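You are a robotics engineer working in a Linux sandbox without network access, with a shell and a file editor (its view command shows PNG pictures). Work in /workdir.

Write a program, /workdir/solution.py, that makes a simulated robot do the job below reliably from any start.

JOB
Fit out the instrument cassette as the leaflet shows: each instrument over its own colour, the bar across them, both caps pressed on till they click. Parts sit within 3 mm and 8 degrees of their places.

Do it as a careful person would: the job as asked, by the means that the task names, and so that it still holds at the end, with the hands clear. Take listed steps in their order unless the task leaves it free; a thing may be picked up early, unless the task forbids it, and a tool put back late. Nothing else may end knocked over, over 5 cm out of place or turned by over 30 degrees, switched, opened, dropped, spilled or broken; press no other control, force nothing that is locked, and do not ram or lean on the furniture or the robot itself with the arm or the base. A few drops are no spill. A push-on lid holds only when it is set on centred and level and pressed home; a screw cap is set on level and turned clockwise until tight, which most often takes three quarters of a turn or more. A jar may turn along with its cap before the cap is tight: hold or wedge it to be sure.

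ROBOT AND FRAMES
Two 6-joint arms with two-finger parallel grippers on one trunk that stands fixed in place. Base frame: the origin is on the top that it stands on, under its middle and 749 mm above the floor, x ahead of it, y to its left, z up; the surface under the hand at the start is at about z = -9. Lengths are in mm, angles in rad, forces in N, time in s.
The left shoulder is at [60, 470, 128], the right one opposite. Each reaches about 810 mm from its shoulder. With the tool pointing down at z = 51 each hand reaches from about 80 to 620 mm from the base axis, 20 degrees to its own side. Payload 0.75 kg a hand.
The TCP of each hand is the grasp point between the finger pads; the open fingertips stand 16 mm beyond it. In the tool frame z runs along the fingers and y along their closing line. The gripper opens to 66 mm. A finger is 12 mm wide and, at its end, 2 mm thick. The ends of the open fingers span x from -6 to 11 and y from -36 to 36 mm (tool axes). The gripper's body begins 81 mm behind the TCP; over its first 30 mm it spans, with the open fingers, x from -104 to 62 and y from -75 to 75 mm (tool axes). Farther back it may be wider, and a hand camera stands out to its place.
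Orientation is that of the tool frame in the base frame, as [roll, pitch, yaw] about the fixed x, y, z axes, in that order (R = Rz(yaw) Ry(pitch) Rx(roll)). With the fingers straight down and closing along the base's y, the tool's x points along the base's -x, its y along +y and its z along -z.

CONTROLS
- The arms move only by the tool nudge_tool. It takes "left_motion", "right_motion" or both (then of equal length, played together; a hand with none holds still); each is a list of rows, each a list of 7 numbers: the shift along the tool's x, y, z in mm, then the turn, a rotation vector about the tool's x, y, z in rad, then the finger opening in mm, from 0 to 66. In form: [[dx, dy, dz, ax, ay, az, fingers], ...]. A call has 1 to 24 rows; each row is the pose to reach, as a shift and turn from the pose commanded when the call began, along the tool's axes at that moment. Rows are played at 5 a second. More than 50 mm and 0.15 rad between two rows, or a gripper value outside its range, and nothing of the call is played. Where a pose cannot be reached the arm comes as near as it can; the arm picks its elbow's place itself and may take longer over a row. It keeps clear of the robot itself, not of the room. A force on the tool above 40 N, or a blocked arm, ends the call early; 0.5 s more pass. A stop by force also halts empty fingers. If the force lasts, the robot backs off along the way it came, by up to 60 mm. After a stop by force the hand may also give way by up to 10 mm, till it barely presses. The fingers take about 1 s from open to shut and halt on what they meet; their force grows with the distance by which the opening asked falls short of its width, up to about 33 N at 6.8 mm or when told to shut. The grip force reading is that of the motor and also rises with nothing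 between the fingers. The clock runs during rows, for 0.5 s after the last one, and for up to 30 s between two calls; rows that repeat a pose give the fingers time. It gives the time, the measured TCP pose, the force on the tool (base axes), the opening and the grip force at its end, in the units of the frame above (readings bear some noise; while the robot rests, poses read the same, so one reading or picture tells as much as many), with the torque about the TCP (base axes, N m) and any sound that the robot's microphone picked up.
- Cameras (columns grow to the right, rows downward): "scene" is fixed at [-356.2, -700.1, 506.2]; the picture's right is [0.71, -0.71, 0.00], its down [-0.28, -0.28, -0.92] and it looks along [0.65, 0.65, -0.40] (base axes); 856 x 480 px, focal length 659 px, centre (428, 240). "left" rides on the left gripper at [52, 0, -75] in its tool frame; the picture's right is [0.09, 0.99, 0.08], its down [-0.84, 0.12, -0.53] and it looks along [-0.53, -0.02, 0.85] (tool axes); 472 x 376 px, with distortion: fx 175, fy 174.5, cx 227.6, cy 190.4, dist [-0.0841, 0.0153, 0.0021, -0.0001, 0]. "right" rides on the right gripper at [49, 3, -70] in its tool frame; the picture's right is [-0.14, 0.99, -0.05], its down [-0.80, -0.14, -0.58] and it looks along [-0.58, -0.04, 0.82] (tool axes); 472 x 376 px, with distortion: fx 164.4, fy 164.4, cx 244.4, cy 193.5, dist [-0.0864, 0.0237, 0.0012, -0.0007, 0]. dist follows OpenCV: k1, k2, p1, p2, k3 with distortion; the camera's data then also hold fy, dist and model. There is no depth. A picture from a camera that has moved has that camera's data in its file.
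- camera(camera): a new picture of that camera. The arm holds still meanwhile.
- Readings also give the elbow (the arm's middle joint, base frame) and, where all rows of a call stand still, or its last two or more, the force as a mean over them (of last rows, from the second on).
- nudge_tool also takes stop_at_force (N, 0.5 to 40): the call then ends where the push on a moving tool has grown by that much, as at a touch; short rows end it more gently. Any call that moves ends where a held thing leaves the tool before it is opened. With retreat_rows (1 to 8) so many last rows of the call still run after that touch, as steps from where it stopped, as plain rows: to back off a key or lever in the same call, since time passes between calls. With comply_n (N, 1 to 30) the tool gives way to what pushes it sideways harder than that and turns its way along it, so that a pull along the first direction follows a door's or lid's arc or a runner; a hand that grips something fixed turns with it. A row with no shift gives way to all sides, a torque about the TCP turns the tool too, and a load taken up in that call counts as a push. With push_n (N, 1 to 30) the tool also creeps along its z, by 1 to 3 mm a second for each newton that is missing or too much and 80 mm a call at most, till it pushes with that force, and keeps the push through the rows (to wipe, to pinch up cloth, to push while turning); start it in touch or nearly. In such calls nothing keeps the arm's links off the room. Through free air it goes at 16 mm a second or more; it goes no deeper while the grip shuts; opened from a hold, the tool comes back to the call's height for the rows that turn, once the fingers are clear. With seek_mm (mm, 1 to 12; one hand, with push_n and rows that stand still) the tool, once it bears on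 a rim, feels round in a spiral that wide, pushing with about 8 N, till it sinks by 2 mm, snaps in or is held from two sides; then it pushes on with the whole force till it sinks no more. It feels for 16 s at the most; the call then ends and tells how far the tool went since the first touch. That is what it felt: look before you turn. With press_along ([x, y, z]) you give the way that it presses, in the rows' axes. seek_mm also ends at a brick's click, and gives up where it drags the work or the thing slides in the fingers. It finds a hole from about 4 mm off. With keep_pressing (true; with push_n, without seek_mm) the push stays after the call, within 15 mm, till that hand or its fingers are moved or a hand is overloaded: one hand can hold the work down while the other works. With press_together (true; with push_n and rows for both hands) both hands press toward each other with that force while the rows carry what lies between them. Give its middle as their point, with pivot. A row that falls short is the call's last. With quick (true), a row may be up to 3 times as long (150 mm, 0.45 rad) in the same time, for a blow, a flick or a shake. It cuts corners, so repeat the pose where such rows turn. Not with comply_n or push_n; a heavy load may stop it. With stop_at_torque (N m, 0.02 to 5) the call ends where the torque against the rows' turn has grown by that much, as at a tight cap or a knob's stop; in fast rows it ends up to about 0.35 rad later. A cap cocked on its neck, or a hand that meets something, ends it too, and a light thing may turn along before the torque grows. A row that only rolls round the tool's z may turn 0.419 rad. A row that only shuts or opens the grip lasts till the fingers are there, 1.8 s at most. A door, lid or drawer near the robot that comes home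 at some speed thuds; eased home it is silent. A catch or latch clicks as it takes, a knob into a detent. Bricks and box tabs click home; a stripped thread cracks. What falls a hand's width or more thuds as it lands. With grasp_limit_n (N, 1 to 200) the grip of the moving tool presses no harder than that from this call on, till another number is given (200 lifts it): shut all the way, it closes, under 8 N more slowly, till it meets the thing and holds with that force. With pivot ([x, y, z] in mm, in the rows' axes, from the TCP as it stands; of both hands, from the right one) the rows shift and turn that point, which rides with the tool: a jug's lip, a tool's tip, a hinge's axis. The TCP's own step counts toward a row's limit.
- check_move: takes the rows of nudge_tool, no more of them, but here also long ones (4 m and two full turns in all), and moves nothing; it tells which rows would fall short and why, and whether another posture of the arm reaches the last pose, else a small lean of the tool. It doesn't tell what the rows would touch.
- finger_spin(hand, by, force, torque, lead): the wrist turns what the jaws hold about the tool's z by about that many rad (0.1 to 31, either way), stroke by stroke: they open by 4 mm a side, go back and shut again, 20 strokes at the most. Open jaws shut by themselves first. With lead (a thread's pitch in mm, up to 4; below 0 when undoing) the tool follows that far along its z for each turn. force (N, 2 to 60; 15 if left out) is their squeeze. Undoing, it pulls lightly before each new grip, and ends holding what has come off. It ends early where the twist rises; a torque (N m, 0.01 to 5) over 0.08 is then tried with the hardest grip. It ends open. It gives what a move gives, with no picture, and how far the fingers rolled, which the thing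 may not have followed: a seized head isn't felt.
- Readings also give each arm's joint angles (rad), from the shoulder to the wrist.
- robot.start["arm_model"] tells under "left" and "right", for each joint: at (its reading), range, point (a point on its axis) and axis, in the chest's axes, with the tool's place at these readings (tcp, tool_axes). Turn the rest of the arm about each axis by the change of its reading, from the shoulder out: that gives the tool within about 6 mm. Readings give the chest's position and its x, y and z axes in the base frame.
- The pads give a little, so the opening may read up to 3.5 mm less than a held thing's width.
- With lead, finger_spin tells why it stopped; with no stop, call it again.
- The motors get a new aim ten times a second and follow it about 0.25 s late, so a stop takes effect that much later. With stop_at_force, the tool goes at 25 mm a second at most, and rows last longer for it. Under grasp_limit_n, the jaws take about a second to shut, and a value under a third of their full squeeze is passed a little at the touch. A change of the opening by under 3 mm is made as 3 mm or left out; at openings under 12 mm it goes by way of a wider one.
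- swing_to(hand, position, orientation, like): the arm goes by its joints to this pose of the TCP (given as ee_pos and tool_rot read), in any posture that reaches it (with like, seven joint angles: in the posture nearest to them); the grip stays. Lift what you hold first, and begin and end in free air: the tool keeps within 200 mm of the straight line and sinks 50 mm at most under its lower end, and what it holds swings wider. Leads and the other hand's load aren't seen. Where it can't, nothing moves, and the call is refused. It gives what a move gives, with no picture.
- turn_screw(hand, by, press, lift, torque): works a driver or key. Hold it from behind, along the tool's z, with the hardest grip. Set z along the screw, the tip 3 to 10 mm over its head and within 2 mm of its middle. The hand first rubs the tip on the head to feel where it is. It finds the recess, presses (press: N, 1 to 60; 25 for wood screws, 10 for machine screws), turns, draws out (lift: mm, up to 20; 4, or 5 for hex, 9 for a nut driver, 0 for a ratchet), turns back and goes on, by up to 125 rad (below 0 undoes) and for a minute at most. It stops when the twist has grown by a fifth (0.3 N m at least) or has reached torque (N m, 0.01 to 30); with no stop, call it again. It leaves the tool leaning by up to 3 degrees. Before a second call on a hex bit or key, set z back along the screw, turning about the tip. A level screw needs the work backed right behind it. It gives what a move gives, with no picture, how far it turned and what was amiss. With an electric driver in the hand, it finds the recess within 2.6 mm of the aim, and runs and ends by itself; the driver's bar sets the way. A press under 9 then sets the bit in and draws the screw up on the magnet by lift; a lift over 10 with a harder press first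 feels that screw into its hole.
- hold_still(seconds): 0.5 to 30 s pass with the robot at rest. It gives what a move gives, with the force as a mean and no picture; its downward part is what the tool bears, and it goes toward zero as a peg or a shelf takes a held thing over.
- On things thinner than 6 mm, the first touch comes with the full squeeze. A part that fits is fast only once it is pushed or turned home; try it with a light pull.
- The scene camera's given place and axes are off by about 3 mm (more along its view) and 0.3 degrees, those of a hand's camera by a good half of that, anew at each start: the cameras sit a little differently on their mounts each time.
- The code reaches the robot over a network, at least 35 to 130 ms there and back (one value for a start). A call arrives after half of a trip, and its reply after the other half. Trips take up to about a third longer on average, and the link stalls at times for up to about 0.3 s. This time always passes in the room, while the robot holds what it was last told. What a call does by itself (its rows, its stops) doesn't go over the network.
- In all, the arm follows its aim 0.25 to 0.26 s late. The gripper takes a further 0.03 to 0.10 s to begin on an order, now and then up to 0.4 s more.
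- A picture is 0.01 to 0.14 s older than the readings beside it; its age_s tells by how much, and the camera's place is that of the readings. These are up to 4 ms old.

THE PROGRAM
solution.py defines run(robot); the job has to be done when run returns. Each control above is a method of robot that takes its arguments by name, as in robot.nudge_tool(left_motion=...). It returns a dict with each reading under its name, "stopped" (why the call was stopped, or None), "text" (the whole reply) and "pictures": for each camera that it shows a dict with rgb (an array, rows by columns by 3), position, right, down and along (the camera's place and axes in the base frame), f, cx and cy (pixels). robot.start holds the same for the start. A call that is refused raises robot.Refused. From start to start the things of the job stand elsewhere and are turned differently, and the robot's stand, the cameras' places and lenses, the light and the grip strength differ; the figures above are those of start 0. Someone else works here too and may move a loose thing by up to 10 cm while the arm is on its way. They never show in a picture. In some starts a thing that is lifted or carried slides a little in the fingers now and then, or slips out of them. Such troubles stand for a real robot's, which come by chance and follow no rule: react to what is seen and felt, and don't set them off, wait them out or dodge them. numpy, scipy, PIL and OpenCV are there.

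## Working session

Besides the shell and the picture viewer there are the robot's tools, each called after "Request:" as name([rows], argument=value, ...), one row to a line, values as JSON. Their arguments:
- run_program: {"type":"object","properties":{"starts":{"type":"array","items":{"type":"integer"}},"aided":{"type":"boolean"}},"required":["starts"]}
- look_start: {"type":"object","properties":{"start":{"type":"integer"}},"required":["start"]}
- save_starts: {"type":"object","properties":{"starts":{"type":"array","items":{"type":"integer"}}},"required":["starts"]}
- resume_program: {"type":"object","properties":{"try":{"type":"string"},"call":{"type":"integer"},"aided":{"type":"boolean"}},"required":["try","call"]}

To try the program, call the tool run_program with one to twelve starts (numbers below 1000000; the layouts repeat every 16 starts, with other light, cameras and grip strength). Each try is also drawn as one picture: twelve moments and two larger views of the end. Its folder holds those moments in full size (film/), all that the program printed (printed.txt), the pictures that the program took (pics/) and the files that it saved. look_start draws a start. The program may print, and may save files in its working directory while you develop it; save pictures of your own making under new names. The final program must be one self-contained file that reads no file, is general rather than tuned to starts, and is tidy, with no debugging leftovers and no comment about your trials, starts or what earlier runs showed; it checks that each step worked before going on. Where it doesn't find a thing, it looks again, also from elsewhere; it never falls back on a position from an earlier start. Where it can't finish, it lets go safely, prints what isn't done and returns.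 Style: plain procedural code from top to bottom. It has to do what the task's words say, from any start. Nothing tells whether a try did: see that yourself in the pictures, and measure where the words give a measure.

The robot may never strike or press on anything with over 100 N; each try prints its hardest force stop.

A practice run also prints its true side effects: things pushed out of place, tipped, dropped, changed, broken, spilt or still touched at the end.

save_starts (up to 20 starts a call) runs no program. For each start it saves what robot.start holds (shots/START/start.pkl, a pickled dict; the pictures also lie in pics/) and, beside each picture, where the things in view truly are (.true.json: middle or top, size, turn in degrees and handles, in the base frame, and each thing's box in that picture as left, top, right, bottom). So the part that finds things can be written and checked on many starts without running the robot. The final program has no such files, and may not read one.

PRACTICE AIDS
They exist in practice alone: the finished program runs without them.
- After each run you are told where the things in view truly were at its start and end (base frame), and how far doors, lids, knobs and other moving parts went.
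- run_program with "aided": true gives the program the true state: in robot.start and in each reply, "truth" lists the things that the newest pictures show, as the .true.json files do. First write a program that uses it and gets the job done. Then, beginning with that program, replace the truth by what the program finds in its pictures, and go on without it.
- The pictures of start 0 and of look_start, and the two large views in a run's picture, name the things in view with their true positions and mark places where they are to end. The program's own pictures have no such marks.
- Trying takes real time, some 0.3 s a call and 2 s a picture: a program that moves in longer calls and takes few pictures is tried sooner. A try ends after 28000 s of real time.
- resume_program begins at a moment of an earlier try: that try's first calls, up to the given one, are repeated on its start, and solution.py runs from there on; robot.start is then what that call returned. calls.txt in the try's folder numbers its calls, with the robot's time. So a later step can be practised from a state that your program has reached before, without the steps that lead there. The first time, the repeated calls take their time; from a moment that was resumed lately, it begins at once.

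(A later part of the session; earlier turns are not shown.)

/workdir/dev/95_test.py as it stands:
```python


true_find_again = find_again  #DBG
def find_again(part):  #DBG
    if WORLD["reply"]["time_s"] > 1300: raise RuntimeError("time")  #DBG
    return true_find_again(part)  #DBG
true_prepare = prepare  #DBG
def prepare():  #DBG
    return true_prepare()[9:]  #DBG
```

View /workdir/v/a.png

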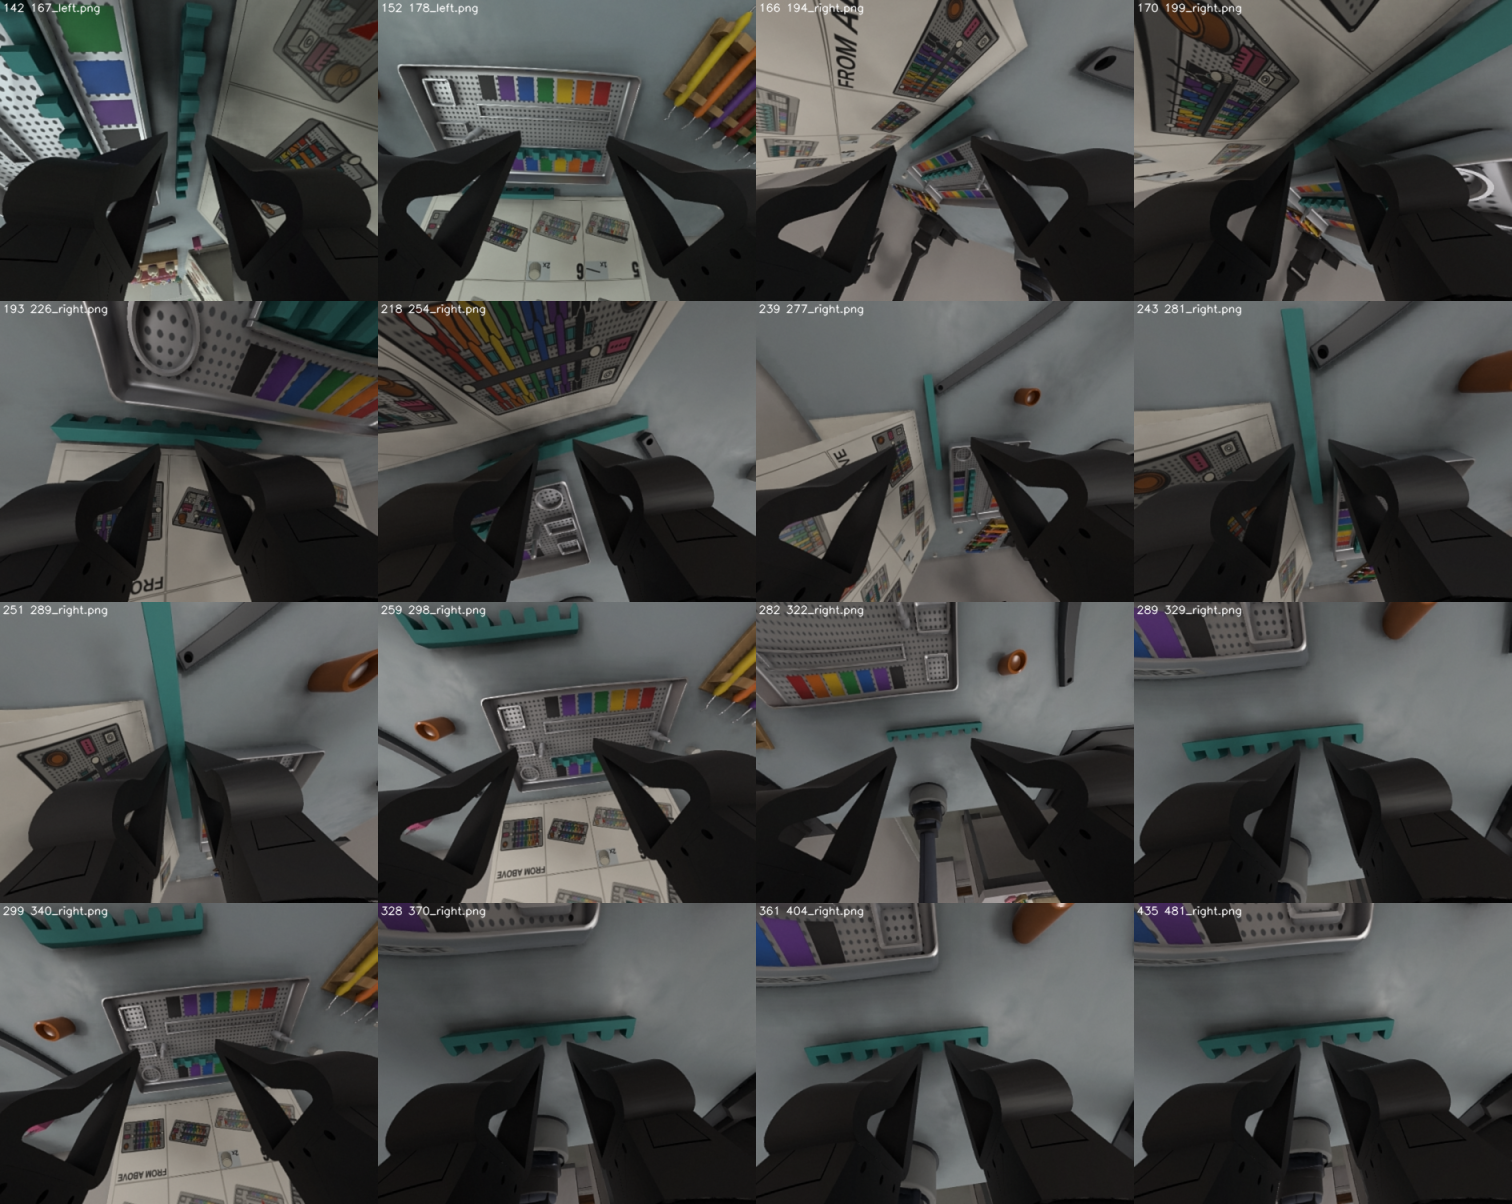

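```bash
cd /workdir && ls src dev && wc -l src/*.py && cat src/68_look.py
```

```text
dev:
95_resume.py
95_test.py
a1.py
a10.py
a11.py
a12.py
a13.py
a2.py
a3.py
a4.py
a5.py
a6.py
a7.py
a8.py
a9.py
b1.py
b2.py
b3.py
b4.py
bar.pkl
bars.pkl
base.py
c0.py
c1.py
c2.py
c3.py
c3b.py
c4.py
c5.py
c6.py
c7.py
c8.py
c9.py
cal.pkl
cal2.pkl
cal3.pkl
cam.py
chk.pkl
d1.py
d2.py
d3.py
d4.py
d5.py
d6.py
droptest.txt
e1.py
e2.py
e3.py
e4.py
e5.py
ed.py
f1.py
f2.py
f3.py
f4.py
f5.py
f6.py
f7.py
f8.py
f9.py
fits.py
fv.py
fw.py
g1.py
g2.py
g3.py
g4.py
g5.py
g6.py
g7.py
h1.py
h10.py
h11.py
h12.py
h13.py
h14.py
h2.py
h3.py
h4.py
h5.py
h6.py
h7.py
h8.py
h9.py
harness.py
k1.py
k2.py
k3.py
k4.py
k5.py
k6.py
kin.py
lay.py
lg.py
lint.py
lying.pkl
mont.py
mosaic.npy
n.sh
p6.pkl
plot.py
pv.py
q1.py
q2.py
q3.py
q4.py
q5.py
q6.py
q7.py
q7a.txt
q7b.txt
q8.py
q9.py
r1.py
r2.py
r3.py
r4.py
r5.py
r6.py
r7.py
r8.py
s1.py
s2.py
s3.py
s4.py
s5.py
s6.py
sm.py
sol.py
solution_035_final.py
solution_039_final.py
src_023
src_026
src_033
src_034
src_037
src_038
survey_snip.txt
t_cap.sh

src:
00_head.py
10_geometry.py
20_motion.py
30_camera.py
40_cassette.py
50_obstacles.py
55_outline.py
60_parts.py
65_plan.py
68_look.py
70_handle.py
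90_run.py
95_test.py
  105 src/00_head.py
  121 src/10_geometry.py
  124 src/20_motion.py
   96 src/30_camera.py
  219 src/40_cassette.py
  208 src/50_obstacles.py
  138 src/55_outline.py
  208 src/60_parts.py
  195 src/65_plan.py
  129 src/68_look.py
  240 src/70_handle.py
  115 src/90_run.py
   23 src/95_test.py
 1921 total
# ---------------------------------------------------------------- looking

def table_views(variant):
    """Pictures of the whole table from both hands. Each variant has stations of its own."""
    leaflet = min([corner[0] for wedge in WORLD["leaflets"] for corner in wedge[2::4]], default=np.inf)
    pictures, farthest = [], max(leaflet - 150, 390)
    for hand, side in SIDES.items():
        take_turn(hand)
        stations = [(300, 400, -1.9 if side > 0 else 2.9), (220, 230, 3.3), (220, 130, 2.6),
                    (320, 120, 0), (420, 270, 0), (440, 380, -0.5 if side > 0 else 0)]
        for x, y, yaw in stations:
            station = min(x, farthest), (y - 35 * variant) * side, 230 - 25 * abs(variant)
            travel(hand, drawn_in(hand, pointing_down(station, -yaw * side)), WIDE_OPEN)
            pictures.append(look(hand))
        park(hand)
        pictures.append(look(hand))
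    return pictures


def survey(kinds):
    """Note where these parts lie, looking again from elsewhere for any that do not show."""
    for variant, least in ((0, 0.45), (1, 0.4), (-1, 0.25)):
        missing = collections.Counter(kinds) - collections.Counter(part["kind"] for part in WORLD["parts"])
        if missing:
            pictures = table_views(variant)
            found = spot_parts(pictures, missing.elements(), occupied(), least)
            WORLD["parts"] += [{"kind": kind, "place": place, "support": 0.85, "tried": []} for kind, place in found]
    WORLD.update(rails=rack_rails(WORLD["parts"]), walls=find_walls(pictures[:len(pictures) // 2]))
    LOG.append(("world", pickle.dumps({k: WORLD[k] for k in ("rails", "walls", "parts", "leaflets")})))  #DBG


def track_cassette(picture):
    """Update the cassette's pose, and that of all in it, from a picture; whether it showed."""
    view = locate_cassette(picture)
    if view is not None:
        seen = picture["view"] @ inverse(view)
        note("cassette", picture["id"], picture["votes"], picture["fit"], (inverse(WORLD["cassette"]) @ seen)[:3, 3], 1000 * turn_of(inverse(WORLD["cassette"]) @ seen))  #DBG
        WORLD["cassette"] = seen
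        for part in WORLD["parts"]:
            if "seat" in part:
                part["place"] = seen @ part["seat"]
    else: note("no cassette", picture["id"])  #DBG
    return view is not None


def find_cassette(hand):
    """See from above where the cassette is now."""
    for x, y in ((-40, 50), (-40, 130), (-40, -30), (-110, 50)):
        stand = pointing_down(WORLD["cassette"][:3, 3] + (x, y * SIDES[hand], 120))
        travel(hand, drawn_in(hand, stand), WIDE_OPEN)
        if track_cassette(look(hand)):
            return
    raise RuntimeError("the cassette was not found")


def view_of(part, hand, tool, shift=(0, 0, 0)):
    """A picture of a part from above this pose of the tool."""
    travel(hand, overlook(hand, part, tool, shift), WIDE_OPEN)
    return look(hand)


def ring_views(kind, place):
    """Pictures of a part's place from four sides, taken by the nearer hand."""
    middle = middle_of(kind, place)
    hand = "left" if middle[1] > 0 else "right"
    tools = [pointing_down(middle, yaw_of(place) + quarter * np.pi / 2) for quarter in range(4)]
    take_turn(hand)
    return [view_of({"kind": kind, "place": place}, hand, tool, (100 - 0.25 * size_of(kind)[0], 0, 0))
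            for tool in sorted(tools, key=lambda tool: joints_for(hand, tool)[5])]


def look_over(part, hand, tool):
    """Measure a loose part from above."""
    kind, picture = part["kind"], view_of(part, hand, tool)
    place, support = best_fit([picture], kind, nearby(kind, part["place"]), freedom(kind, part["place"]))
    note("over", picture["id"], (inverse(part["place"]) @ place)[:3, 3], support)  #DBG
    LOG.append(("fit", picture["id"], kind, place, "over"))  #DBG
    if support < min(0.7, part["support"] - 0.15 - 0.15 * (not upright(place))):
        raise Setback(f"the {kind} is not where it was")
    part["place"] = place


def examine(kind, rough, taken):
    """Pose, support and pictures of a part near a rough pose; one that lies well off it gets a second look."""
    for _ in range(2):
        pictures = ring_views(kind, rough)
        place, support = how_it_lies(pictures, kind, rough, taken)
        note("lies", pictures[0]["id"], place[:3, 3], place[2, :3], support)  #DBG
        LOG.extend(("fit", picture["id"], kind, place, "lies", rough) for picture in pictures)  #DBG
        if support < 0.4 or length(place[:3, 3] - rough[:3, 3]) < (120 if support > 0.85 else 60):
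            break
        rough = place
    return place, support, pictures


def sightings(kind, last, taken):
    """Rough poses at which a part may lie: its last one, then whatever looks like it on the table."""
    yield last
    for variant in (0, 1):
        pictures, refuted = table_views(variant), []
        for _ in range(3):
            for _, rough in spot_parts(pictures, [kind], taken + refuted, 0.15):
                yield rough
                refuted.append(extent(kind, rough, 3))


def find_again(part):
    """Search for a part that has been moved or has fallen, and note how it lies; whether it sits in its seat."""
    kind, last, seat, finds = part["kind"], part["place"], part.pop("seat", None), []
    taken = fixtures() + [extent(other["kind"], other["place"]) for other in WORLD["parts"]
                          if other is not part and (other["kind"] == kind or other["kind"] in WHITE and kind in WHITE)]
    for rough in sightings(kind, last, taken):
        finds.append(examine(kind, rough, taken))
        place, support, pictures = max(finds, key=lambda find: find[1] - surprise(find[0], last))
        at_seat = seat is not None and length(place[:3, 3] - last[:3, 3]) < 25
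        if support - surprise(place, last) > (0.5 if at_seat else 0.75 - 0.1 * (kind == "bar")):
            break
    if support < 0.5:
        raise RuntimeError(f"the {kind} was not found")
    if kind in INSTRUMENTS and length(place[:3, 3] - last[:3, 3]) > 25:
        place = right_way_round(pictures, kind, place)
    elif kind in INSTRUMENTS and place[:3, 0] @ last[:3, 0] < 0:
        place = place @ pose(turn=(0, 0, np.pi))
    part.update(place=place, support=np.clip(part["support"] - 0.1, 0.5, support))
    if seat is not None and kind != "cap" and sits(kind, place, seat):
        part["seat"] = seat
    return "seat" in part
```

```bash
cd /workdir && cat src/60_parts.py
```

```text
# ---------------------------------------------------------------- finding the parts

def likeness(colours, kind):
    """How much each of these balanced colours looks like a kind of part, from 0 to 1."""
    hue, saturation, value = cv2.split(cv2.cvtColor(np.maximum(colours, 0), cv2.COLOR_RGB2HSV))
    _, hues, saturations, values, _ = KINDS[kind]
    hue = (hue - np.mean(hues) + 180) % 360 + np.mean(hues) - 180
    misses = ((hue - np.clip(hue, *hues)) * np.maximum(saturation, 0.15) / 3,
              (saturation - np.clip(saturation, *saturations)) / (0.02 + 0.12 * np.clip(saturation, *saturations)),
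              (value / np.clip(value + 1e-3, *values) - 1) / 0.15)
    return np.exp(-sum(miss ** 2 for miss in misses)).astype(np.float32)


def overhead_views(pictures, grid):
    """For each picture, its colours at the points of a grid and how well it sees them."""
    views = []
    for picture in pictures:
        pixels = pixels_of(picture, grid)
        away = picture["view"][:3, 3] - grid
        weight = (sample(picture["free"], pixels) > 0.9) * (away[..., 2] / length(away)) ** 5
        views.append((sample(picture["colour"], pixels), weight))
    return views


def extent(kind, place, margin=0):
    """The corners of a box round a part, an instrument's tips included."""
    size = (158, 12, 11) if kind in INSTRUMENTS else np.add(KINDS[kind].size, (0, 0, 13 * (kind == "bur holder")))
    return apply(place, box(np.multiply(size, WORLD["scale"]) + 2 * margin, (0, 0, -margin)))


def best_matches(alike, clutter, size):
    """Score, cell and yaw of the best spots that are alike over this size and clear around it."""
    cells = np.argwhere(alike - 0.8 * cv2.GaussianBlur(clutter, (0, 0), size[1] / 2) > 0.25)[:, ::-1]
    cells = np.r_[cells[::1 + len(cells) // 6000], [(0, 0)]]
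    along, (end, side) = np.linspace(-1, 1, 12), size[:2] / 2 + 7
    middle = along * (size[0] / 2 - size[1] / 4)
    lines = np.r_[middle + 1j * (size[1] / 2 - 3.5) * (-1) ** np.arange(12),
                  middle + 1j * side, middle - 1j * side, 2j * along + end, 2j * along - end] / MAP_CELL
    yaws, scores = np.arange(0, np.pi, 6 / size[0]), []
    for probes in np.outer(np.exp(1j * yaws), lines):
        probes = cells[:, None] + np.c_[probes.real, probes.imag]
        around = sample(clutter, probes[:, 12:]).reshape(-1, 2, 2, 12).mean(3).max(2)
        scores.append(sample(alike, probes[:, :12]).mean(1) - around @ (0.6, 0.2))
    yaws, scores, matches = yaws[np.argmax(scores, axis=0)], np.max(scores, axis=0), []
    while scores.max() > 0.15 and len(matches) < 6:
        best = scores.argmax()
        matches.append((scores[best], cells[best], yaws[best]))
        away = (cells - cells[best]) @ (1, 1j) * np.exp(-1j * yaws[best]) * MAP_CELL
        scores[(abs(away.real) < end) & (abs(away.imag) < side)] = 0
    return matches


def vacancy(xs, ys, taken):
    """A map over this grid that is 0 under the taken hulls and 1 elsewhere."""
    vacant = np.ones((len(ys), len(xs)), np.float32)
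    for hull in taken:
        cv2.fillConvexPoly(vacant, cv2.convexHull(np.int32((np.array(hull)[:, :2] - (xs[0], ys[0])) / MAP_CELL)), 0)
    return vacant


def spot_parts(pictures, kinds, taken, least):
    """Kind and pose of those of these parts that show well enough on the table, off the taken hulls."""
    xs, ys = np.arange(10, 720, MAP_CELL), np.arange(-560, 720, MAP_CELL)
    views = {z: overhead_views(pictures, np.dstack(np.meshgrid(xs, ys, z))) for z in (11, 21)}
    found = []
    for kind in sorted(kinds, key=list(KINDS).index):
        size, vacant = size_of(kind), vacancy(xs, ys, taken + [extent(*part, 4) for part in found])
        foot = RACK_HEIGHT * WORLD["scale"] * (kind in INSTRUMENTS)
        colours, weights = zip(*views[11 if foot + size[2] < 22 else 21])
        shares = np.float32(weights / (sum(weights) + 0.02))
        clutter = alike = sum(likeness(c, kind) * share for c, share in zip(colours, shares))
        if kind in ("bar", "dispenser", "cap"):
            gaudy = sum((np.ptp(c, axis=2) > 0.3 * c.max(2)) * share for c, share in zip(colours, shares))
            clutter = np.maximum(alike, 1.3 * gaudy)
        candidates, neighbours = [], [place[:3, 3] for other, place in found if other in INSTRUMENTS]
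        for score, (i, j), yaw in best_matches(alike * vacant, clutter, size):
            place = pose((xs[i], ys[j], foot), (0, 0, yaw))
            best = [k for k in np.argsort(-shares[:, j, i])[:3] if shares[k, j, i] > 0]
            place = best_fit([pictures[best[0]]], kind, nearby(kind, place), freedom(kind, place))[0]
            fits = [fit_part([pictures[k]], kind, place, freedom(kind, place)) for k in best]
            support = np.average([fit[1] for fit in fits], weights=shares[best, j, i])
            if kind == "black" and neighbours:
                support *= 1 - 0.3 * (length(np.array(neighbours) - place[:3, 3]).min() > 150)
            candidates.append((score ** 0.5 * support, max(fits, key=lambda fit: fit[1])[0]))
        score, place = max(candidates, key=lambda candidate: candidate[0], default=(0, None))
        note("spot", kind, *["%.2f@%d,%d" % (c[0], *c[1][:2, 3]) for c in sorted(candidates, key=lambda c: -c[0])[:3]])  #DBG
        if score > least:
            found.append((kind, right_way_round(pictures, kind, place) if kind in INSTRUMENTS else place))
    return found


def nearby(kind, place):
    """Poses round a rough one, close enough together for a fit to start from."""
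    if kind in LONG:
        return [place @ pose((x, 0, 0)) for x in (0, -12, 12, -25, 25)]
    yaws = (0,) if kind in ROUND else (0, 0.5, -0.5)
    return [pose(place[:3, 3] + (x, y, 0), (0, 0, yaw)) @ pose(-place[:3, 3]) @ place
            for x, y in ((0, 0), (6, 0), (-6, 0), (0, 6), (0, -6)) for yaw in yaws]


def best_fit(pictures, kind, guesses, spread):
    """The best pose and its support among fits that start from these guesses."""
    best = guesses[0], 0
    for guess in guesses:
        best = max(best, fit_part(pictures, kind, guess, spread), key=lambda fit: fit[1])
        if best[1] > 0.88:
            break
    return best


def freedom(kind, place):
    """How far the shift and turn of a part that lies at rest may differ from a rough guess."""
    if kind in INSTRUMENTS:
        return 10, 10, 0.1, 0, 0.003, 0.2
    return 10, 10, 0.05, 0, 0, 0.2 * (kind not in ROUND or abs(place[2, 2]) < 0.9)


def off_ground(kind, place):
    """How high a part's lowest point is above the table or the cassette's floor."""
    inside = np.all(abs(middle_of(kind, inverse(WORLD["cassette"]) @ place)[:2]) < (144, 89))
    return apply(place, np.vstack(shape_of(kind)[0]))[:, 2].min() - FLOOR_HEIGHT * inside


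def tumbled(kind, place, quarters):
    """A pose turned about the part's middle by so many quarter turns about its x and y axes."""
    middle = pose(size_of(kind) * (0, 0, 0.5))
    return place @ middle @ pose(turn=np.pi / 2 * np.r_[quarters, 0]) @ inverse(middle)


def surprise(place, expected):
    """How much less a match counts for lying far from where the part is expected."""
    return max(length(place[:3, 3] - expected[:3, 3]) - 130, 0) / 700


def fit_at_rest(pictures, kind, guesses):
    """The best pose, on the ground or on top of something, and its support. The first guess is the likeliest."""
    fits, reaches = [], (9, 6, 3, 1.5)
    for guess in guesses:
        gap, spread = off_ground(kind, guess), freedom(kind, guess)
        if gap < 6:
            fits.append((*fit_part(pictures, kind, raised(guess, -gap), spread, reaches), 0.06))
        if gap > 0:
            roll, pitch = 0.02 * (kind not in (*INSTRUMENTS, "bar")), 0.1 if kind in LONG else 0.02
            frame = pose(middle_of(kind, guess), (0, 0, yaw_of(guess)))
            place, support = fit_part(pictures, kind, guess, (8, 8, 5, roll, pitch, spread[5]), reaches, frame)
            fits.append((place, support * (off_ground(kind, place) > -3), 0))
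    return max(fits, key=lambda fit: fit[1] + fit[2] - surprise(fit[0], guesses[0]))[:2]


def mark_contrast(pictures, kind, place):
    """How clearly the hole, ring or burs that mark one face of a part show where this pose has them."""
    mark, contrasts = np.multiply(MARKS[kind], WORLD["scale"]), []
    for picture in pictures:
        eye = apply(inverse(place), picture["view"][:3, 3]) - mark
        across = (1, 0, 0) if kind == "bur holder" else np.cross(eye, (0, 0, 1)) / length(eye[:2])
        line = mark + np.outer(np.linspace(-0.38, 0.38, 21) * size_of(kind)[1], across)
        pixels = pixels_of(picture, line[None], place)
        if eye[2] * np.sign(mark[2] - 1) > 0.25 * length(eye) and sample(picture["free"], pixels).min() > 0.9:
            contrasts.append(np.ptp(log_light(picture, pixels)))
    return np.mean(contrasts) if contrasts else 0.28 * (kind not in ("bar", "bur holder"))


def how_it_lies(pictures, kind, rough, taken):
    """Pose and support of a part near a rough pose but off the taken hulls, on any face and on top of anything."""
    xs, ys = middle_of(kind, rough)[:2, None] + np.arange(-190, 190, MAP_CELL)
    size, guesses = size_of(kind), [levelled(rough)]
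    shifts, yaws = [pose((x, 0, 0)) for x in (0, 15, -15)], [pose(turn=(0, 0, 0.8 * i)) for i in range(4)]
    changes = shifts if kind in LONG else yaws
    faces = [(0, 0), (1, 0), (2, 0), (3, 0)] if kind == "comb" else [(0, 0), (1, 0), (0, 1)]
    faces = faces[:1 if kind in INSTRUMENTS else None if kind in ("comb", "bur holder") else 2]
    for z in (7, 17, 27, 37):
        views = overhead_views(pictures, np.dstack(np.meshgrid(xs, ys, z)))
        alike = np.float32(sum(likeness(c, kind) * (w > 0) for c, w in views) / (sum(w > 0 for _, w in views) + 0.01))
        for _, (i, j), yaw in best_matches(alike * vacancy(xs, ys, taken), alike, size)[:2]:
            place = pose((xs[i], ys[j], z - size[2] / 2), (0, 0, yaw))
            guesses += [tumbled(kind, place @ change, face) for change in changes for face in faces]
    place, support = fit_at_rest(pictures, kind, guesses)
    if kind not in MARKS:
        return place, support

    # Several faces give much the same outline; the marked one tells them apart.
    turns = [(0, 0), (2, 0), (1, 0), (3, 0), (0, 1), (0, 3)][:{"bar": 4, "dispenser": 6}.get(kind, 2)]
    place = max((tumbled(kind, place, turn) for turn in turns), key=lambda copy: mark_contrast(pictures, kind, copy))
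    place, again = fit_at_rest(pictures, kind, [place])
    return place, max(support, again)


def right_way_round(pictures, kind, place):
    """An instrument's pose, turned end for end if its steel tips show that it lies that way."""
    if kind == "red":
        tips = np.r_[72 + 6 * np.exp(1j * np.r_[0.7:2.4:10j, -0.7:-2.4:10j]), -77:-68:6j]
    else:
        bends = TIPS.get(kind, BENT_TIP)
        tips = np.concatenate([np.linspace(a, b, 8) for a, b in zip(bends, bends[1:])])
        tips = np.r_[tips, -tips.conj()]
    plane = np.dstack(np.meshgrid(np.arange(-90, 90, 0.5), np.arange(-16, 16, 0.5), 5.5)) * WORLD["scale"]
    spots = 2 * (np.outer((1, -1), tips) + 90 + 16j)
    votes = np.zeros(2)
    for picture in pictures:
        pixels = pixels_of(picture, plane, place)
        light = log_light(picture, pixels)
        lines = abs(light - cv2.GaussianBlur(light, (0, 0), 3))
        seen = cv2.erode(sample(picture["free"], pixels), np.ones((15, 15))) > 0.9
        votes += sample((np.minimum(lines, 0.15) - 0.015) * seen, np.dstack([spots.real, spots.imag])).mean(1)
    note("way", kind, 100 * votes)  #DBG
    return place @ pose(turn=(0, 0, np.pi * votes.argmax()))
```

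```bash
cd /workdir && cat src/00_head.py src/65_plan.py src/95_test.py
```

```text
"""Fit out the instrument cassette: combs, instruments, accessories, bar, caps.

The arms are soft and misread their joints, so each is first calibrated against the
perforated floor of the cassette. The hand cameras then survey the table. Every part is
measured close up, gripped, measured again in the fingers, lined up with its place,
lowered till it is seated, and checked after the fingers have let go.

Poses are 4 x 4 matrices in mm. The world is the base frame with z = 0 on the table.
The cassette's frame lies in the middle of its floor, with x toward the pockets.
A part's "place" is its pose in the world, its "seat" its pose in the cassette, and
"held" its pose in the tool's frame. "Support" tells how well a picture bears a pose out.
"""
import collections
import functools
import itertools
import pickle, time, traceback  #DBG

import cv2
import numpy as np
from scipy.optimize import linear_sum_assignment
from scipy.spatial import ConvexHull, cKDTree
from scipy.spatial.transform import Rotation

# The robot.
SIDES = {"left": 1, "right": -1}
SHOULDER = np.array([60, 470, 128.1])
UPPER_ARM = np.array([59.5, 0, 300])
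FOREARM = 300
WRIST_TO_TCP = 199.8
TCP_TO_TIP = 16
JOINT_LOW = np.array([-2.9, -1.7, 0.45, -1.4, 0.25, -3.0])
JOINT_HIGH = np.array([2.9, 1.17, 2.95, 1.4, 2.15, 3.0])
JOINT_LAG = np.array([[-1.5, -36, -14, -2, -6, -3], [1.5, -1, 2, 2, 5, 3]]) / 1000  # going down, up
WIDE_OPEN, PICK_GAP, NARROW_GAP, RELEASE_GAP, SLIDE_GAP = 66, 16, 7, 8, 30
PITCHES = (0, 0.17, -0.17, 0.33, -0.33, 0.47, -0.47, 0.6, -0.6, -0.75)  # about the closing line
LEANS = (0, 0.15, -0.15, 0.3, -0.3, 0.45, -0.45)  # along the closing line
BERTHS = (7, -4, -15)  # the room left to the hulls of walls and leaflets, from the usual to the least
# Sections of a finger: tool z, its span in x, its span in y beyond half the opening.
FINGER = np.array([(16, -4, 6, 0, 1.5), (0, -9, 10, 1, 8), (-20, -15, 14, 2, 16),
                   (-38, -22, 19, 3.5, 23), (-52, -26, 28, 4, 25), (-68, -22, 22, 4, 25)])
# The hand's rail, camera, bracket and wrist, as spans along the tool's x, y and z.
HAND_BODY = [((-30, 30), (-75, 75), (-105, -70)), ((30, 66), (-24, 24), (-110, -68)),
             ((-115, -30), (-24, 24), (-135, -88)), ((-42, 42), (-42, 42), (-240, -110))]
# Points of the tool, and how far the robot keeps each of them from the axis of the arm's base.
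KEEP_OUT = np.array([(0, 37, -26, 137), (0, -37, -26, 137), (0, 16, -87, 157), (0, -16, -87, 157)])
# Expected size of an arm's errors: joint zeros, camera shift and turn, base shift and tilt.
ARM_ERRORS = np.array([0.05] * 6 + [1.5, 1.5, 2.5] + [0.003] * 3 + [2, 2, 2] + [0.008] * 2)

# The cassette, at a kit scale of 1.
HOLE_PITCH = np.array([6.734, 6.863])
HOLE_COUNT = np.array([40, 23])
FIRST_HOLE = np.array([-131.3, -75.25])
FLOOR_HEIGHT = 4
SLOTS = -104.8 + 26 * np.arange(7)
PATCH_ROW = 63.5
COMB_ROW = 32.9
POSTS = (-130.8, 77.2)
POCKETS = {"dispenser": (114.6, -55.8, 0), "bur holder": (114.6, 0, 0), "pot": (114.6, 55.9, 0)}
INSTRUMENT_SEAT, BAR_SEAT, CAP_SEAT = 9.5, 21, 34
RAIL_TOP, RIM_TOP, POST_TOP = 5, 8, 42.5

# The parts: length, width and height; the spans of their hue (degrees), saturation and
# brightness against the table; the mix of red, green and blue that sets them off.
Kind = collections.namedtuple("Kind", "size hues saturations values contrast")
HANDLE = (108, 11, 11)
KINDS = {
    "comb": Kind((184.7, 13.3, 20.3), (168, 196), (0.36, 1), (0.2, 1.5), (-2.4, 1, 1)),
    "red": Kind(HANDLE, (-1, 13), (0.56, 1), (0.5, 4), (1, -1.2, 0)),
    "orange": Kind(HANDLE, (20, 34), (0.74, 1), (0.7, 4), (1, 0, -1)),
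    "yellow": Kind(HANDLE, (42, 58), (0.62, 1), (0.6, 4), (0, 1, -1)),
    "green": Kind(HANDLE, (112, 150), (0.38, 1), (0.35, 4), (-1.7, 1.5, 0)),
    "blue": Kind(HANDLE, (208, 236), (0.45, 1), (0.4, 4), (-1.2, 0, 1)),
    "purple": Kind(HANDLE, (260, 296), (0.34, 1), (0.35, 4), (0, -1.5, 1.3)),
    "bur holder": Kind((35.2, 20.5, 27.8), (-27, -10), (0.4, 1), (0.4, 4), (1.3, -1.5, 0)),
    "bar": Kind((223, 15.3, 11.4), (-180, 180), (0, 0.15), (0.2, 0.69), (-0.8, -0.8, -0.8)),
    "black": Kind(HANDLE, (-180, 180), (0, 0.25), (0, 0.48), (-1, -1, -1)),
    "pot": Kind((28.2, 28.2, 33), (17, 33), (0.68, 1), (0.3, 4), (1, 0, -1.2)),
    "dispenser": Kind((26.5, 26.5, 31.3), (10, 65), (0.06, 0.24), (1.05, 4), (1.2, 0.6, -0.6)),
    "cap": Kind((19.4, 19.4, 15.5), (10, 65), (0.06, 0.24), (0.95, 4), (1.2, 0.6, -0.6)),
}
INSTRUMENTS = ("red", "orange", "yellow", "green", "blue", "purple", "black")
LONG = ("comb", "bar", *INSTRUMENTS)
WHITE, GREY, ROUND = ("dispenser", "cap"), ("bar", "black"), ("pot", "cap")
SHADES = np.array([(0.5, 2), (0.5, 0), (0.5, -2)])  # from red, green and blue to light and warmth
# The bends of the instruments' tips, the same at both ends. The red one has its mirror at +x.
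BENT_TIP = (72, 78 - 4j)
TIPS = {"orange": (66, 78 - 5.5j), "yellow": (66, 72.5 - 4j, 78 + 3j), "green": (66, 72 + 2.7j, 77.5 - 2.7j)}
# Where a hole, a ring or the burs mark one face of a part.
MARKS = {"bar": (104, 0, 11.4), "bur holder": (0, 0, 33.5), "cap": (0, 0, 0),
         "dispenser": (0, 0, 31.3), "pot": (0, 0, 33)}
TEETH = (-65, -39, -13, 13, 39, 65)
RACK_HEIGHT, CARRY_HEIGHT, SLIDE = 13.5, 62, 60

SHARP_EDGE = 0.2  # the contrast from which an edge counts in full
MAP_CELL = 2.0  # the size of a cell in maps of the table

ARMS = {}  # by hand: command, joints, opening, lags and errors
WORLD = {}  # robot, latest reply, kit scale, cassette, leaflet and parts
LOG = []  #DBG


def note(*items):  #DBG
    LOG.append(("note", WORLD["reply"]["time_s"], " ".join(np.array2string(np.asarray(i), precision=2, suppress_small=True, max_line_width=200) if isinstance(i, (np.ndarray, float)) else str(i) for i in items)))  #DBG


# ---------------------------------------------------------------- planning

def grips_of(kind):
    """Ways to hold a part: cost, fingertips' place on it, yaw of the hand, width held."""
    size, ways = size_of(kind), (0, np.pi)
    if kind in INSTRUMENTS:
        return [(abs(x) / 30, (x, 0, -2.5), yaw, size[1]) for x in (0, -12, 12, -23, 23) for yaw in ways]
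    if kind == "comb":
        return [(abs(x * np.cos(yaw) + 2) / 10 - 1.1, (x * WORLD["scale"], 0, 8), yaw, size[1])
                for x in TEETH for yaw in ways]
    if kind == "bar":
        return [(abs(x - 39) / 25, (-x * np.cos(yaw), 0, 4), yaw, size[1]) for x in TEETH for yaw in ways]
    if kind == "bur holder":
        return [(1.5 * (i % 2), (0, 0, 12), i * np.pi / 2, size[1 - i % 2]) for i in range(4)]
    count, height = {"dispenser": (4, 12), "pot": (12, 13), "cap": (12, 3)}[kind]
    return [(0, (0, 0, height), 2 * np.pi * i / count, size[1]) for i in range(count)]


def turned_copies(kind, place):
    """The poses in which a part looks the same as in this one."""
    count = 1 if kind in INSTRUMENTS else {"dispenser": 4, "pot": 12, "cap": 12}.get(kind, 2)
    return [place @ pose(turn=(0, 0, 2 * np.pi * i / count)) for i in range(count)]


def overlook(hand, part, tool, shift=(0, 0, 0)):
    """A free pose, as like this one of the tool as may be, from which its camera takes in a part."""
    middle, size = middle_of(part["kind"], part["place"]), size_of(part["kind"])[0]
    leans = {(0, 0): 0.5, (-0.35, 0): 1, (0.6, 0): 5, (0.5, -0.3): 5, (0.5, 0.3): 5, (0, -0.5): 5, (-0.4, -0.4): 5}
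    aims = [(0, pose(middle - tool[:3, 3]) @ tool)]
    aims += [(rank + cost, pointing_down(middle, yaw_of(tool) + np.pi + turn, lean))
             for rank, turn in enumerate((0, 0.7, -0.7, 1.5, -1.5, 3.1)) for lean, cost in leans.items()]
    best = parking(hand), np.inf
    for (cost, aim), share in itertools.product(sorted(aims, key=lambda aim: aim[0]), (1, 0.6, 0.2)):
        if best[1] < cost + 0.5:
            break
        wanted = aim @ pose(np.multiply(shift, share) + (0.25 * size - 20, 0, -90 - 0.3 * size))
        stand = drawn_in(hand, wanted)
        cramped = max(10 - clearance(hand, stand, WIDE_OPEN), 0) + 100 * (not reachable(hand, stand))
        cost += cramped + cramped ** 2 / 10 + length(stand[:3, 3] - wanted[:3, 3]) / 20 + 4 * (1 - share)
        if cost < best[1] and (stand[0, 3] > 280 or robot_agrees(hand, [stand], WIDE_OPEN)):
            best = stand, cost
    return best[0]


def strain(hand, tool, opening, least=-4):
    """The cost of being near joint limits or obstacles at a pose and above it; inf if too near."""
    joints = np.array([joints_for(hand, raised(tool, height)) for height in (0, 60)])
    margin = np.minimum(joints - JOINT_LOW, JOINT_HIGH - joints).min()
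    if margin < 0.07:
        return np.inf
    room = np.inf
    for height in (0, 8, 16, 30):
        room = min(room, clearance(hand, raised(tool, height), opening))
        if room < least:
            return np.inf
    return 6 * max(0, 0.35 - margin) + 0.15 * max(0, 8 - room) + 2 * max(0, 1.5 - room)


def robot_agrees(hand, poses, opening):
    """Whether the robot, which keeps clear of its own body, would go through these poses."""
    if "robot" not in WORLD: return True  #DBG
    knots = [joints_for(hand, tool) for tool in (parking(hand), *poses)]
    path = [*np.linspace(ARMS[hand]["command"], knots[0], 4)[1:-1], *np.linspace(*knots[:2], 5), *knots[2:]]
    reply = WORLD["robot"].check_move(**rows_for(hand, path, opening))
    if reply.get(hand + " hand would fall short"): note("refused", reply["text"][:120])  #DBG
    return not reply.get(hand + " hand would fall short")


def upright_options(part):
    """Ways to come at an upright part: cost, the tool's pose on it before and after gripping, width, gap.

    A part that is not a rod tips to follow fingers that lean sideways.
    """
    rod = part["kind"] in INSTRUMENTS
    for (cost, spot, yaw, width), pitch, lean in itertools.product(grips_of(part["kind"]), PITCHES, LEANS):
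        tips = pointing_down(np.add(spot, (0, 0, 5 * abs(pitch) + max(0, 1 - apply(part["place"], spot)[2]))), yaw)
        back, pivot = pose(turn=(0, pitch, 0)) @ pose((0, 0, -TCP_TO_TIP)), 8 * rod
        leaning = (raised(tips, 0.4 * width * abs(lean) * (not rod))
                   @ pose((0, 0, -pivot), (lean, 0, 0)) @ pose((0, 0, pivot)) @ back)
        cost += 5 * pitch ** 2 + 1.5 * max(0, -pitch) + (5 * abs(lean) if rod else 9 * abs(lean) ** 0.5)
        yield {"cost": cost, "approach": leaning, "grip": leaning if rod else tips @ back,
               "width": width, "gap": PICK_GAP, "rest": pose()}


def righting_options(part):
    """Ways to take up a part that has fallen over and rest it on an edge, from where it tips toward upright.

    The hand leans one way to grip and the other way to let go. A long part that cannot be
    gripped lengthwise is rolled over sideways.
    """
    kind, size, place = part["kind"], size_of(part["kind"]), part["place"]
    corners = np.vstack(shape_of(kind)[0])
    by_tooth = kind == "comb" and place[2, 2] > -0.6
    spots = [np.multiply((x, 0, 19.5), WORLD["scale"]) for x in TEETH[1:5]] if by_tooth else [size * (0, 0, 0.5)]
    for spot, quarter in itertools.product(spots, range(4)):
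        base = pointing_down(spot, quarter * np.pi / 2)
        if kind in LONG and not by_tooth:
            tips = pointing_down(apply(place, spot) + (0, 0, 3), yaw_of(place) + np.pi * (quarter // 2))
            swings = [(inverse(place) @ tips, (0.78 * (-1) ** quarter, 0, 0), 0)]
        elif abs((place @ base)[2, 1]) < 0.4 and (quarter % 2 or not by_tooth):
            plumb = np.arctan2(-(place @ base)[2, 0], -(place @ base)[2, 2])
            swings = [(base @ pose(turn=(0, plumb - np.sign(plumb) * lean, 0)),
                       (0, np.sign(plumb) * min(1.25 - lean, abs(plumb) - lean, 0.8), 0), 20 * (lean - 0.6) ** 2)
                      for lean in (0, 0.25, 0.45, 0.6, 0.75)]
        else:
            continue
        for tips, turn, cost in swings:
            grip = tips @ pose((0, 0, 3 - TCP_TO_TIP))
            rest = pointing_down((0, 0, 0)) @ pose(turn=turn) @ inverse(grip)
            rest = pose(turn=(0, 0, -yaw_of(rest))) @ pose(-middle_of(kind, rest)) @ rest
            width = 13 * WORLD["scale"] if by_tooth else np.ptp(apply(inverse(grip), corners)[:, 1])
            yield {"cost": cost + abs(spot[0]) / 10, "approach": grip, "grip": grip, "width": width,
                   "gap": NARROW_GAP if by_tooth else PICK_GAP, "rest": raised(rest, -apply(rest, corners)[:, 2].min())}


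def plan_move(part, places):
    """The best way for one hand to take a part to one of these poses, or None. Fresh grips are preferred."""
    best, targets = {"cost": np.inf}, [copy for place in places for copy in turned_copies(part["kind"], place)]
    options = list(upright_options(part) if upright(part["place"]) else righting_options(part))
    for option, tried in itertools.product(options, part["tried"]):
        option["cost"] += 2 * (length((option["grip"] - tried)[:3, :3].ravel()) < 0.3)
    options += [dict(option, gap=NARROW_GAP, cost=option["cost"] + 3) for option in options]
    for option, hand in itertools.product(sorted(options, key=lambda option: option["cost"]), SIDES):
        if option["cost"] > best["cost"] - 0.3:
            break
        pick, width, opening = part["place"] @ option["approach"], option["width"], option["width"] + option["gap"]
        if option["cost"] + strain(hand, pick, opening) >= best["cost"] - 0.05:
            continue
        cost = option["cost"] + max(strain(hand, pick, closing) for closing in np.linspace(opening, width + 1, 3))
        costs = [cost + strain(hand, target @ option["rest"] @ option["grip"], width + RELEASE_GAP,
                               least=0 if len(part["tried"]) < 4 else -3) for target in targets]
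        if min(costs) < best["cost"] - 0.05 and robot_agrees(hand, [raised(pick, 60), pick], opening):
            target = targets[np.argmin(costs)] @ option["rest"]
            best = dict(option, part=part, hand=hand, cost=min(costs), target=target)
    return best if "hand" in best else None


def floor_plan(but):
    """The sides of the outlines of all that stands on the table but one part."""
    return [ConvexHull(np.array(hull)[:, :2]).equations for hull in occupied(but) + WORLD["rails"]]


def room_at(outlines, points):
    """How far each of these points is from the nearest outline."""
    return np.min([(points[:, :2] @ sides[:, :2].T + sides[:, 2]).max(1) for sides in outlines], axis=0)


def free_places(part, near):
    """A few poses on the bare table with room all round the part, as near to a point as there are."""
    outlines, places = floor_plan(but=part), []
    spots = itertools.product(range(160, 450, 20), range(-320, 401, 20))
    for spot in sorted(spots, key=lambda spot: length(np.subtract(spot, near))):
        if len(places) < 12 and all(length(place[:2, 3] - spot) > 70 for place in places):
            for yaw in np.arange(4) * np.pi / 4 if size_of(part["kind"])[0] > 30 else (0, np.pi / 4):
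                place = pose((*spot, 0), (0, 0, yaw))
                if room_at(outlines, apply(place, keel(part["kind"]))).min() > 42:
                    places.append(place)
    return places


def plan_slide(part):
    """A way to slide a part to a roomier spot, or None. The fingers bear on its rear, so that it does not tip."""
    kind, place, outlines, options = part["kind"], part["place"], floor_plan(but=part), []
    top = np.r_[middle_of(kind, place)[:2], apply(place, box(size_of(kind)))[:, 2].max()]
    ways = sorted(circle(SLIDE), key=lambda way: -room_at(outlines, np.linspace(top, top + way, 6)).sum())[:3]
    for hand, yaw, pitch, lean in itertools.product(SIDES, np.arange(0, 6.2, 0.13), PITCHES, (0, 0.6, -0.6, 0.7, -0.7)):
        tool = pointing_down(top, yaw) @ pose(turn=(lean, 0, 0)) @ pose(turn=(0, pitch, 0))
        fingers = apply(tool, hand_points(0)[0])
        touching = fingers[fingers[:, 2] < fingers[:, 2].min() + 0.3].mean(0)
        for way in ways if reachable(hand, tool) else ():
            start = pose(top - touching - 0.36 * size_of(kind)[1] * way / SLIDE) @ tool
            cost = lean ** 2 + pitch ** 2 + strain(hand, start, SLIDE_GAP, least=-5)
            if cost < np.inf:
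                options.append((cost + strain(hand, pose(way) @ start, 0), hand, start, way))
    for cost, hand, start, way in sorted(options, key=lambda option: option[0]):
        if cost < np.inf and robot_agrees(hand, [raised(start, 60), raised(start, -3), pose(way) @ start], 0):
            grip = inverse(place) @ start
            return {"part": part, "hand": hand, "cost": cost, "approach": grip, "grip": grip, "way": way}
    return None


def plan_step(part, seat):
    """A move that takes a part into a seat or else to a handier place on the table, or None."""
    note_obstacles(but=part)
    target = WORLD["cassette"] @ seat
    plan = upright(part["place"]) and plan_move(part, [target])
    if plan:
        return dict(plan, seat=inverse(WORLD["cassette"]) @ plan["target"])
    plan = plan_move(part, free_places(part, target[:2, 3] - (170, 0)))
    if plan:
        return dict(plan, cost=plan["cost"] + 30)
    plan = plan_slide(part)
    return plan and dict(plan, cost=plan["cost"] + 60)




true_pick_up, true_prepare, true_fit_in, dropped = pick_up, prepare, fit_in, []  #DBG
def pick_up(plan):  #DBG
    true_pick_up(plan)  #DBG
    hand, part = plan["hand"], plan["part"]  #DBG
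    if any(p is part for p in dropped): return  #DBG
    dropped.append(part)  #DBG
    g = np.random.default_rng(int(WORLD["reply"]["time_s"] * 10))  #DBG
    tool, load = tool_pose(hand), ARMS[hand]["load"]  #DBG
    for roll in g.choice((-1, 1), 8) * g.uniform(0.25, 0.7, 8):  #DBG
        goal = tool @ load["held"] @ pose(turn=(roll, 0, 0)) @ inverse(load["held"])  #DBG
        if reachable(hand, goal) and clearance(hand, goal, 40) > 3 and robot_agrees(hand, [goal], 30):  #DBG
            follow(hand, [goal]); break  #DBG
    ARMS[hand]["load"] = None  #DBG
    set_fingers(hand, 30); set_fingers(hand, 0); follow(hand, [tool])  #DBG
    ARMS[hand]["load"] = load  #DBG
    raise Setback("test drop")  #DBG
def prepare():  #DBG
    return [step for step in true_prepare() if step[0] in ("comb", "bar")]  #DBG
def fit_in(kind, seat):  #DBG
    try: true_fit_in(kind, seat)  #DBG
    except RuntimeError as e: print("FAILED", e); back_off(WORLD["working"])  #DBG
```

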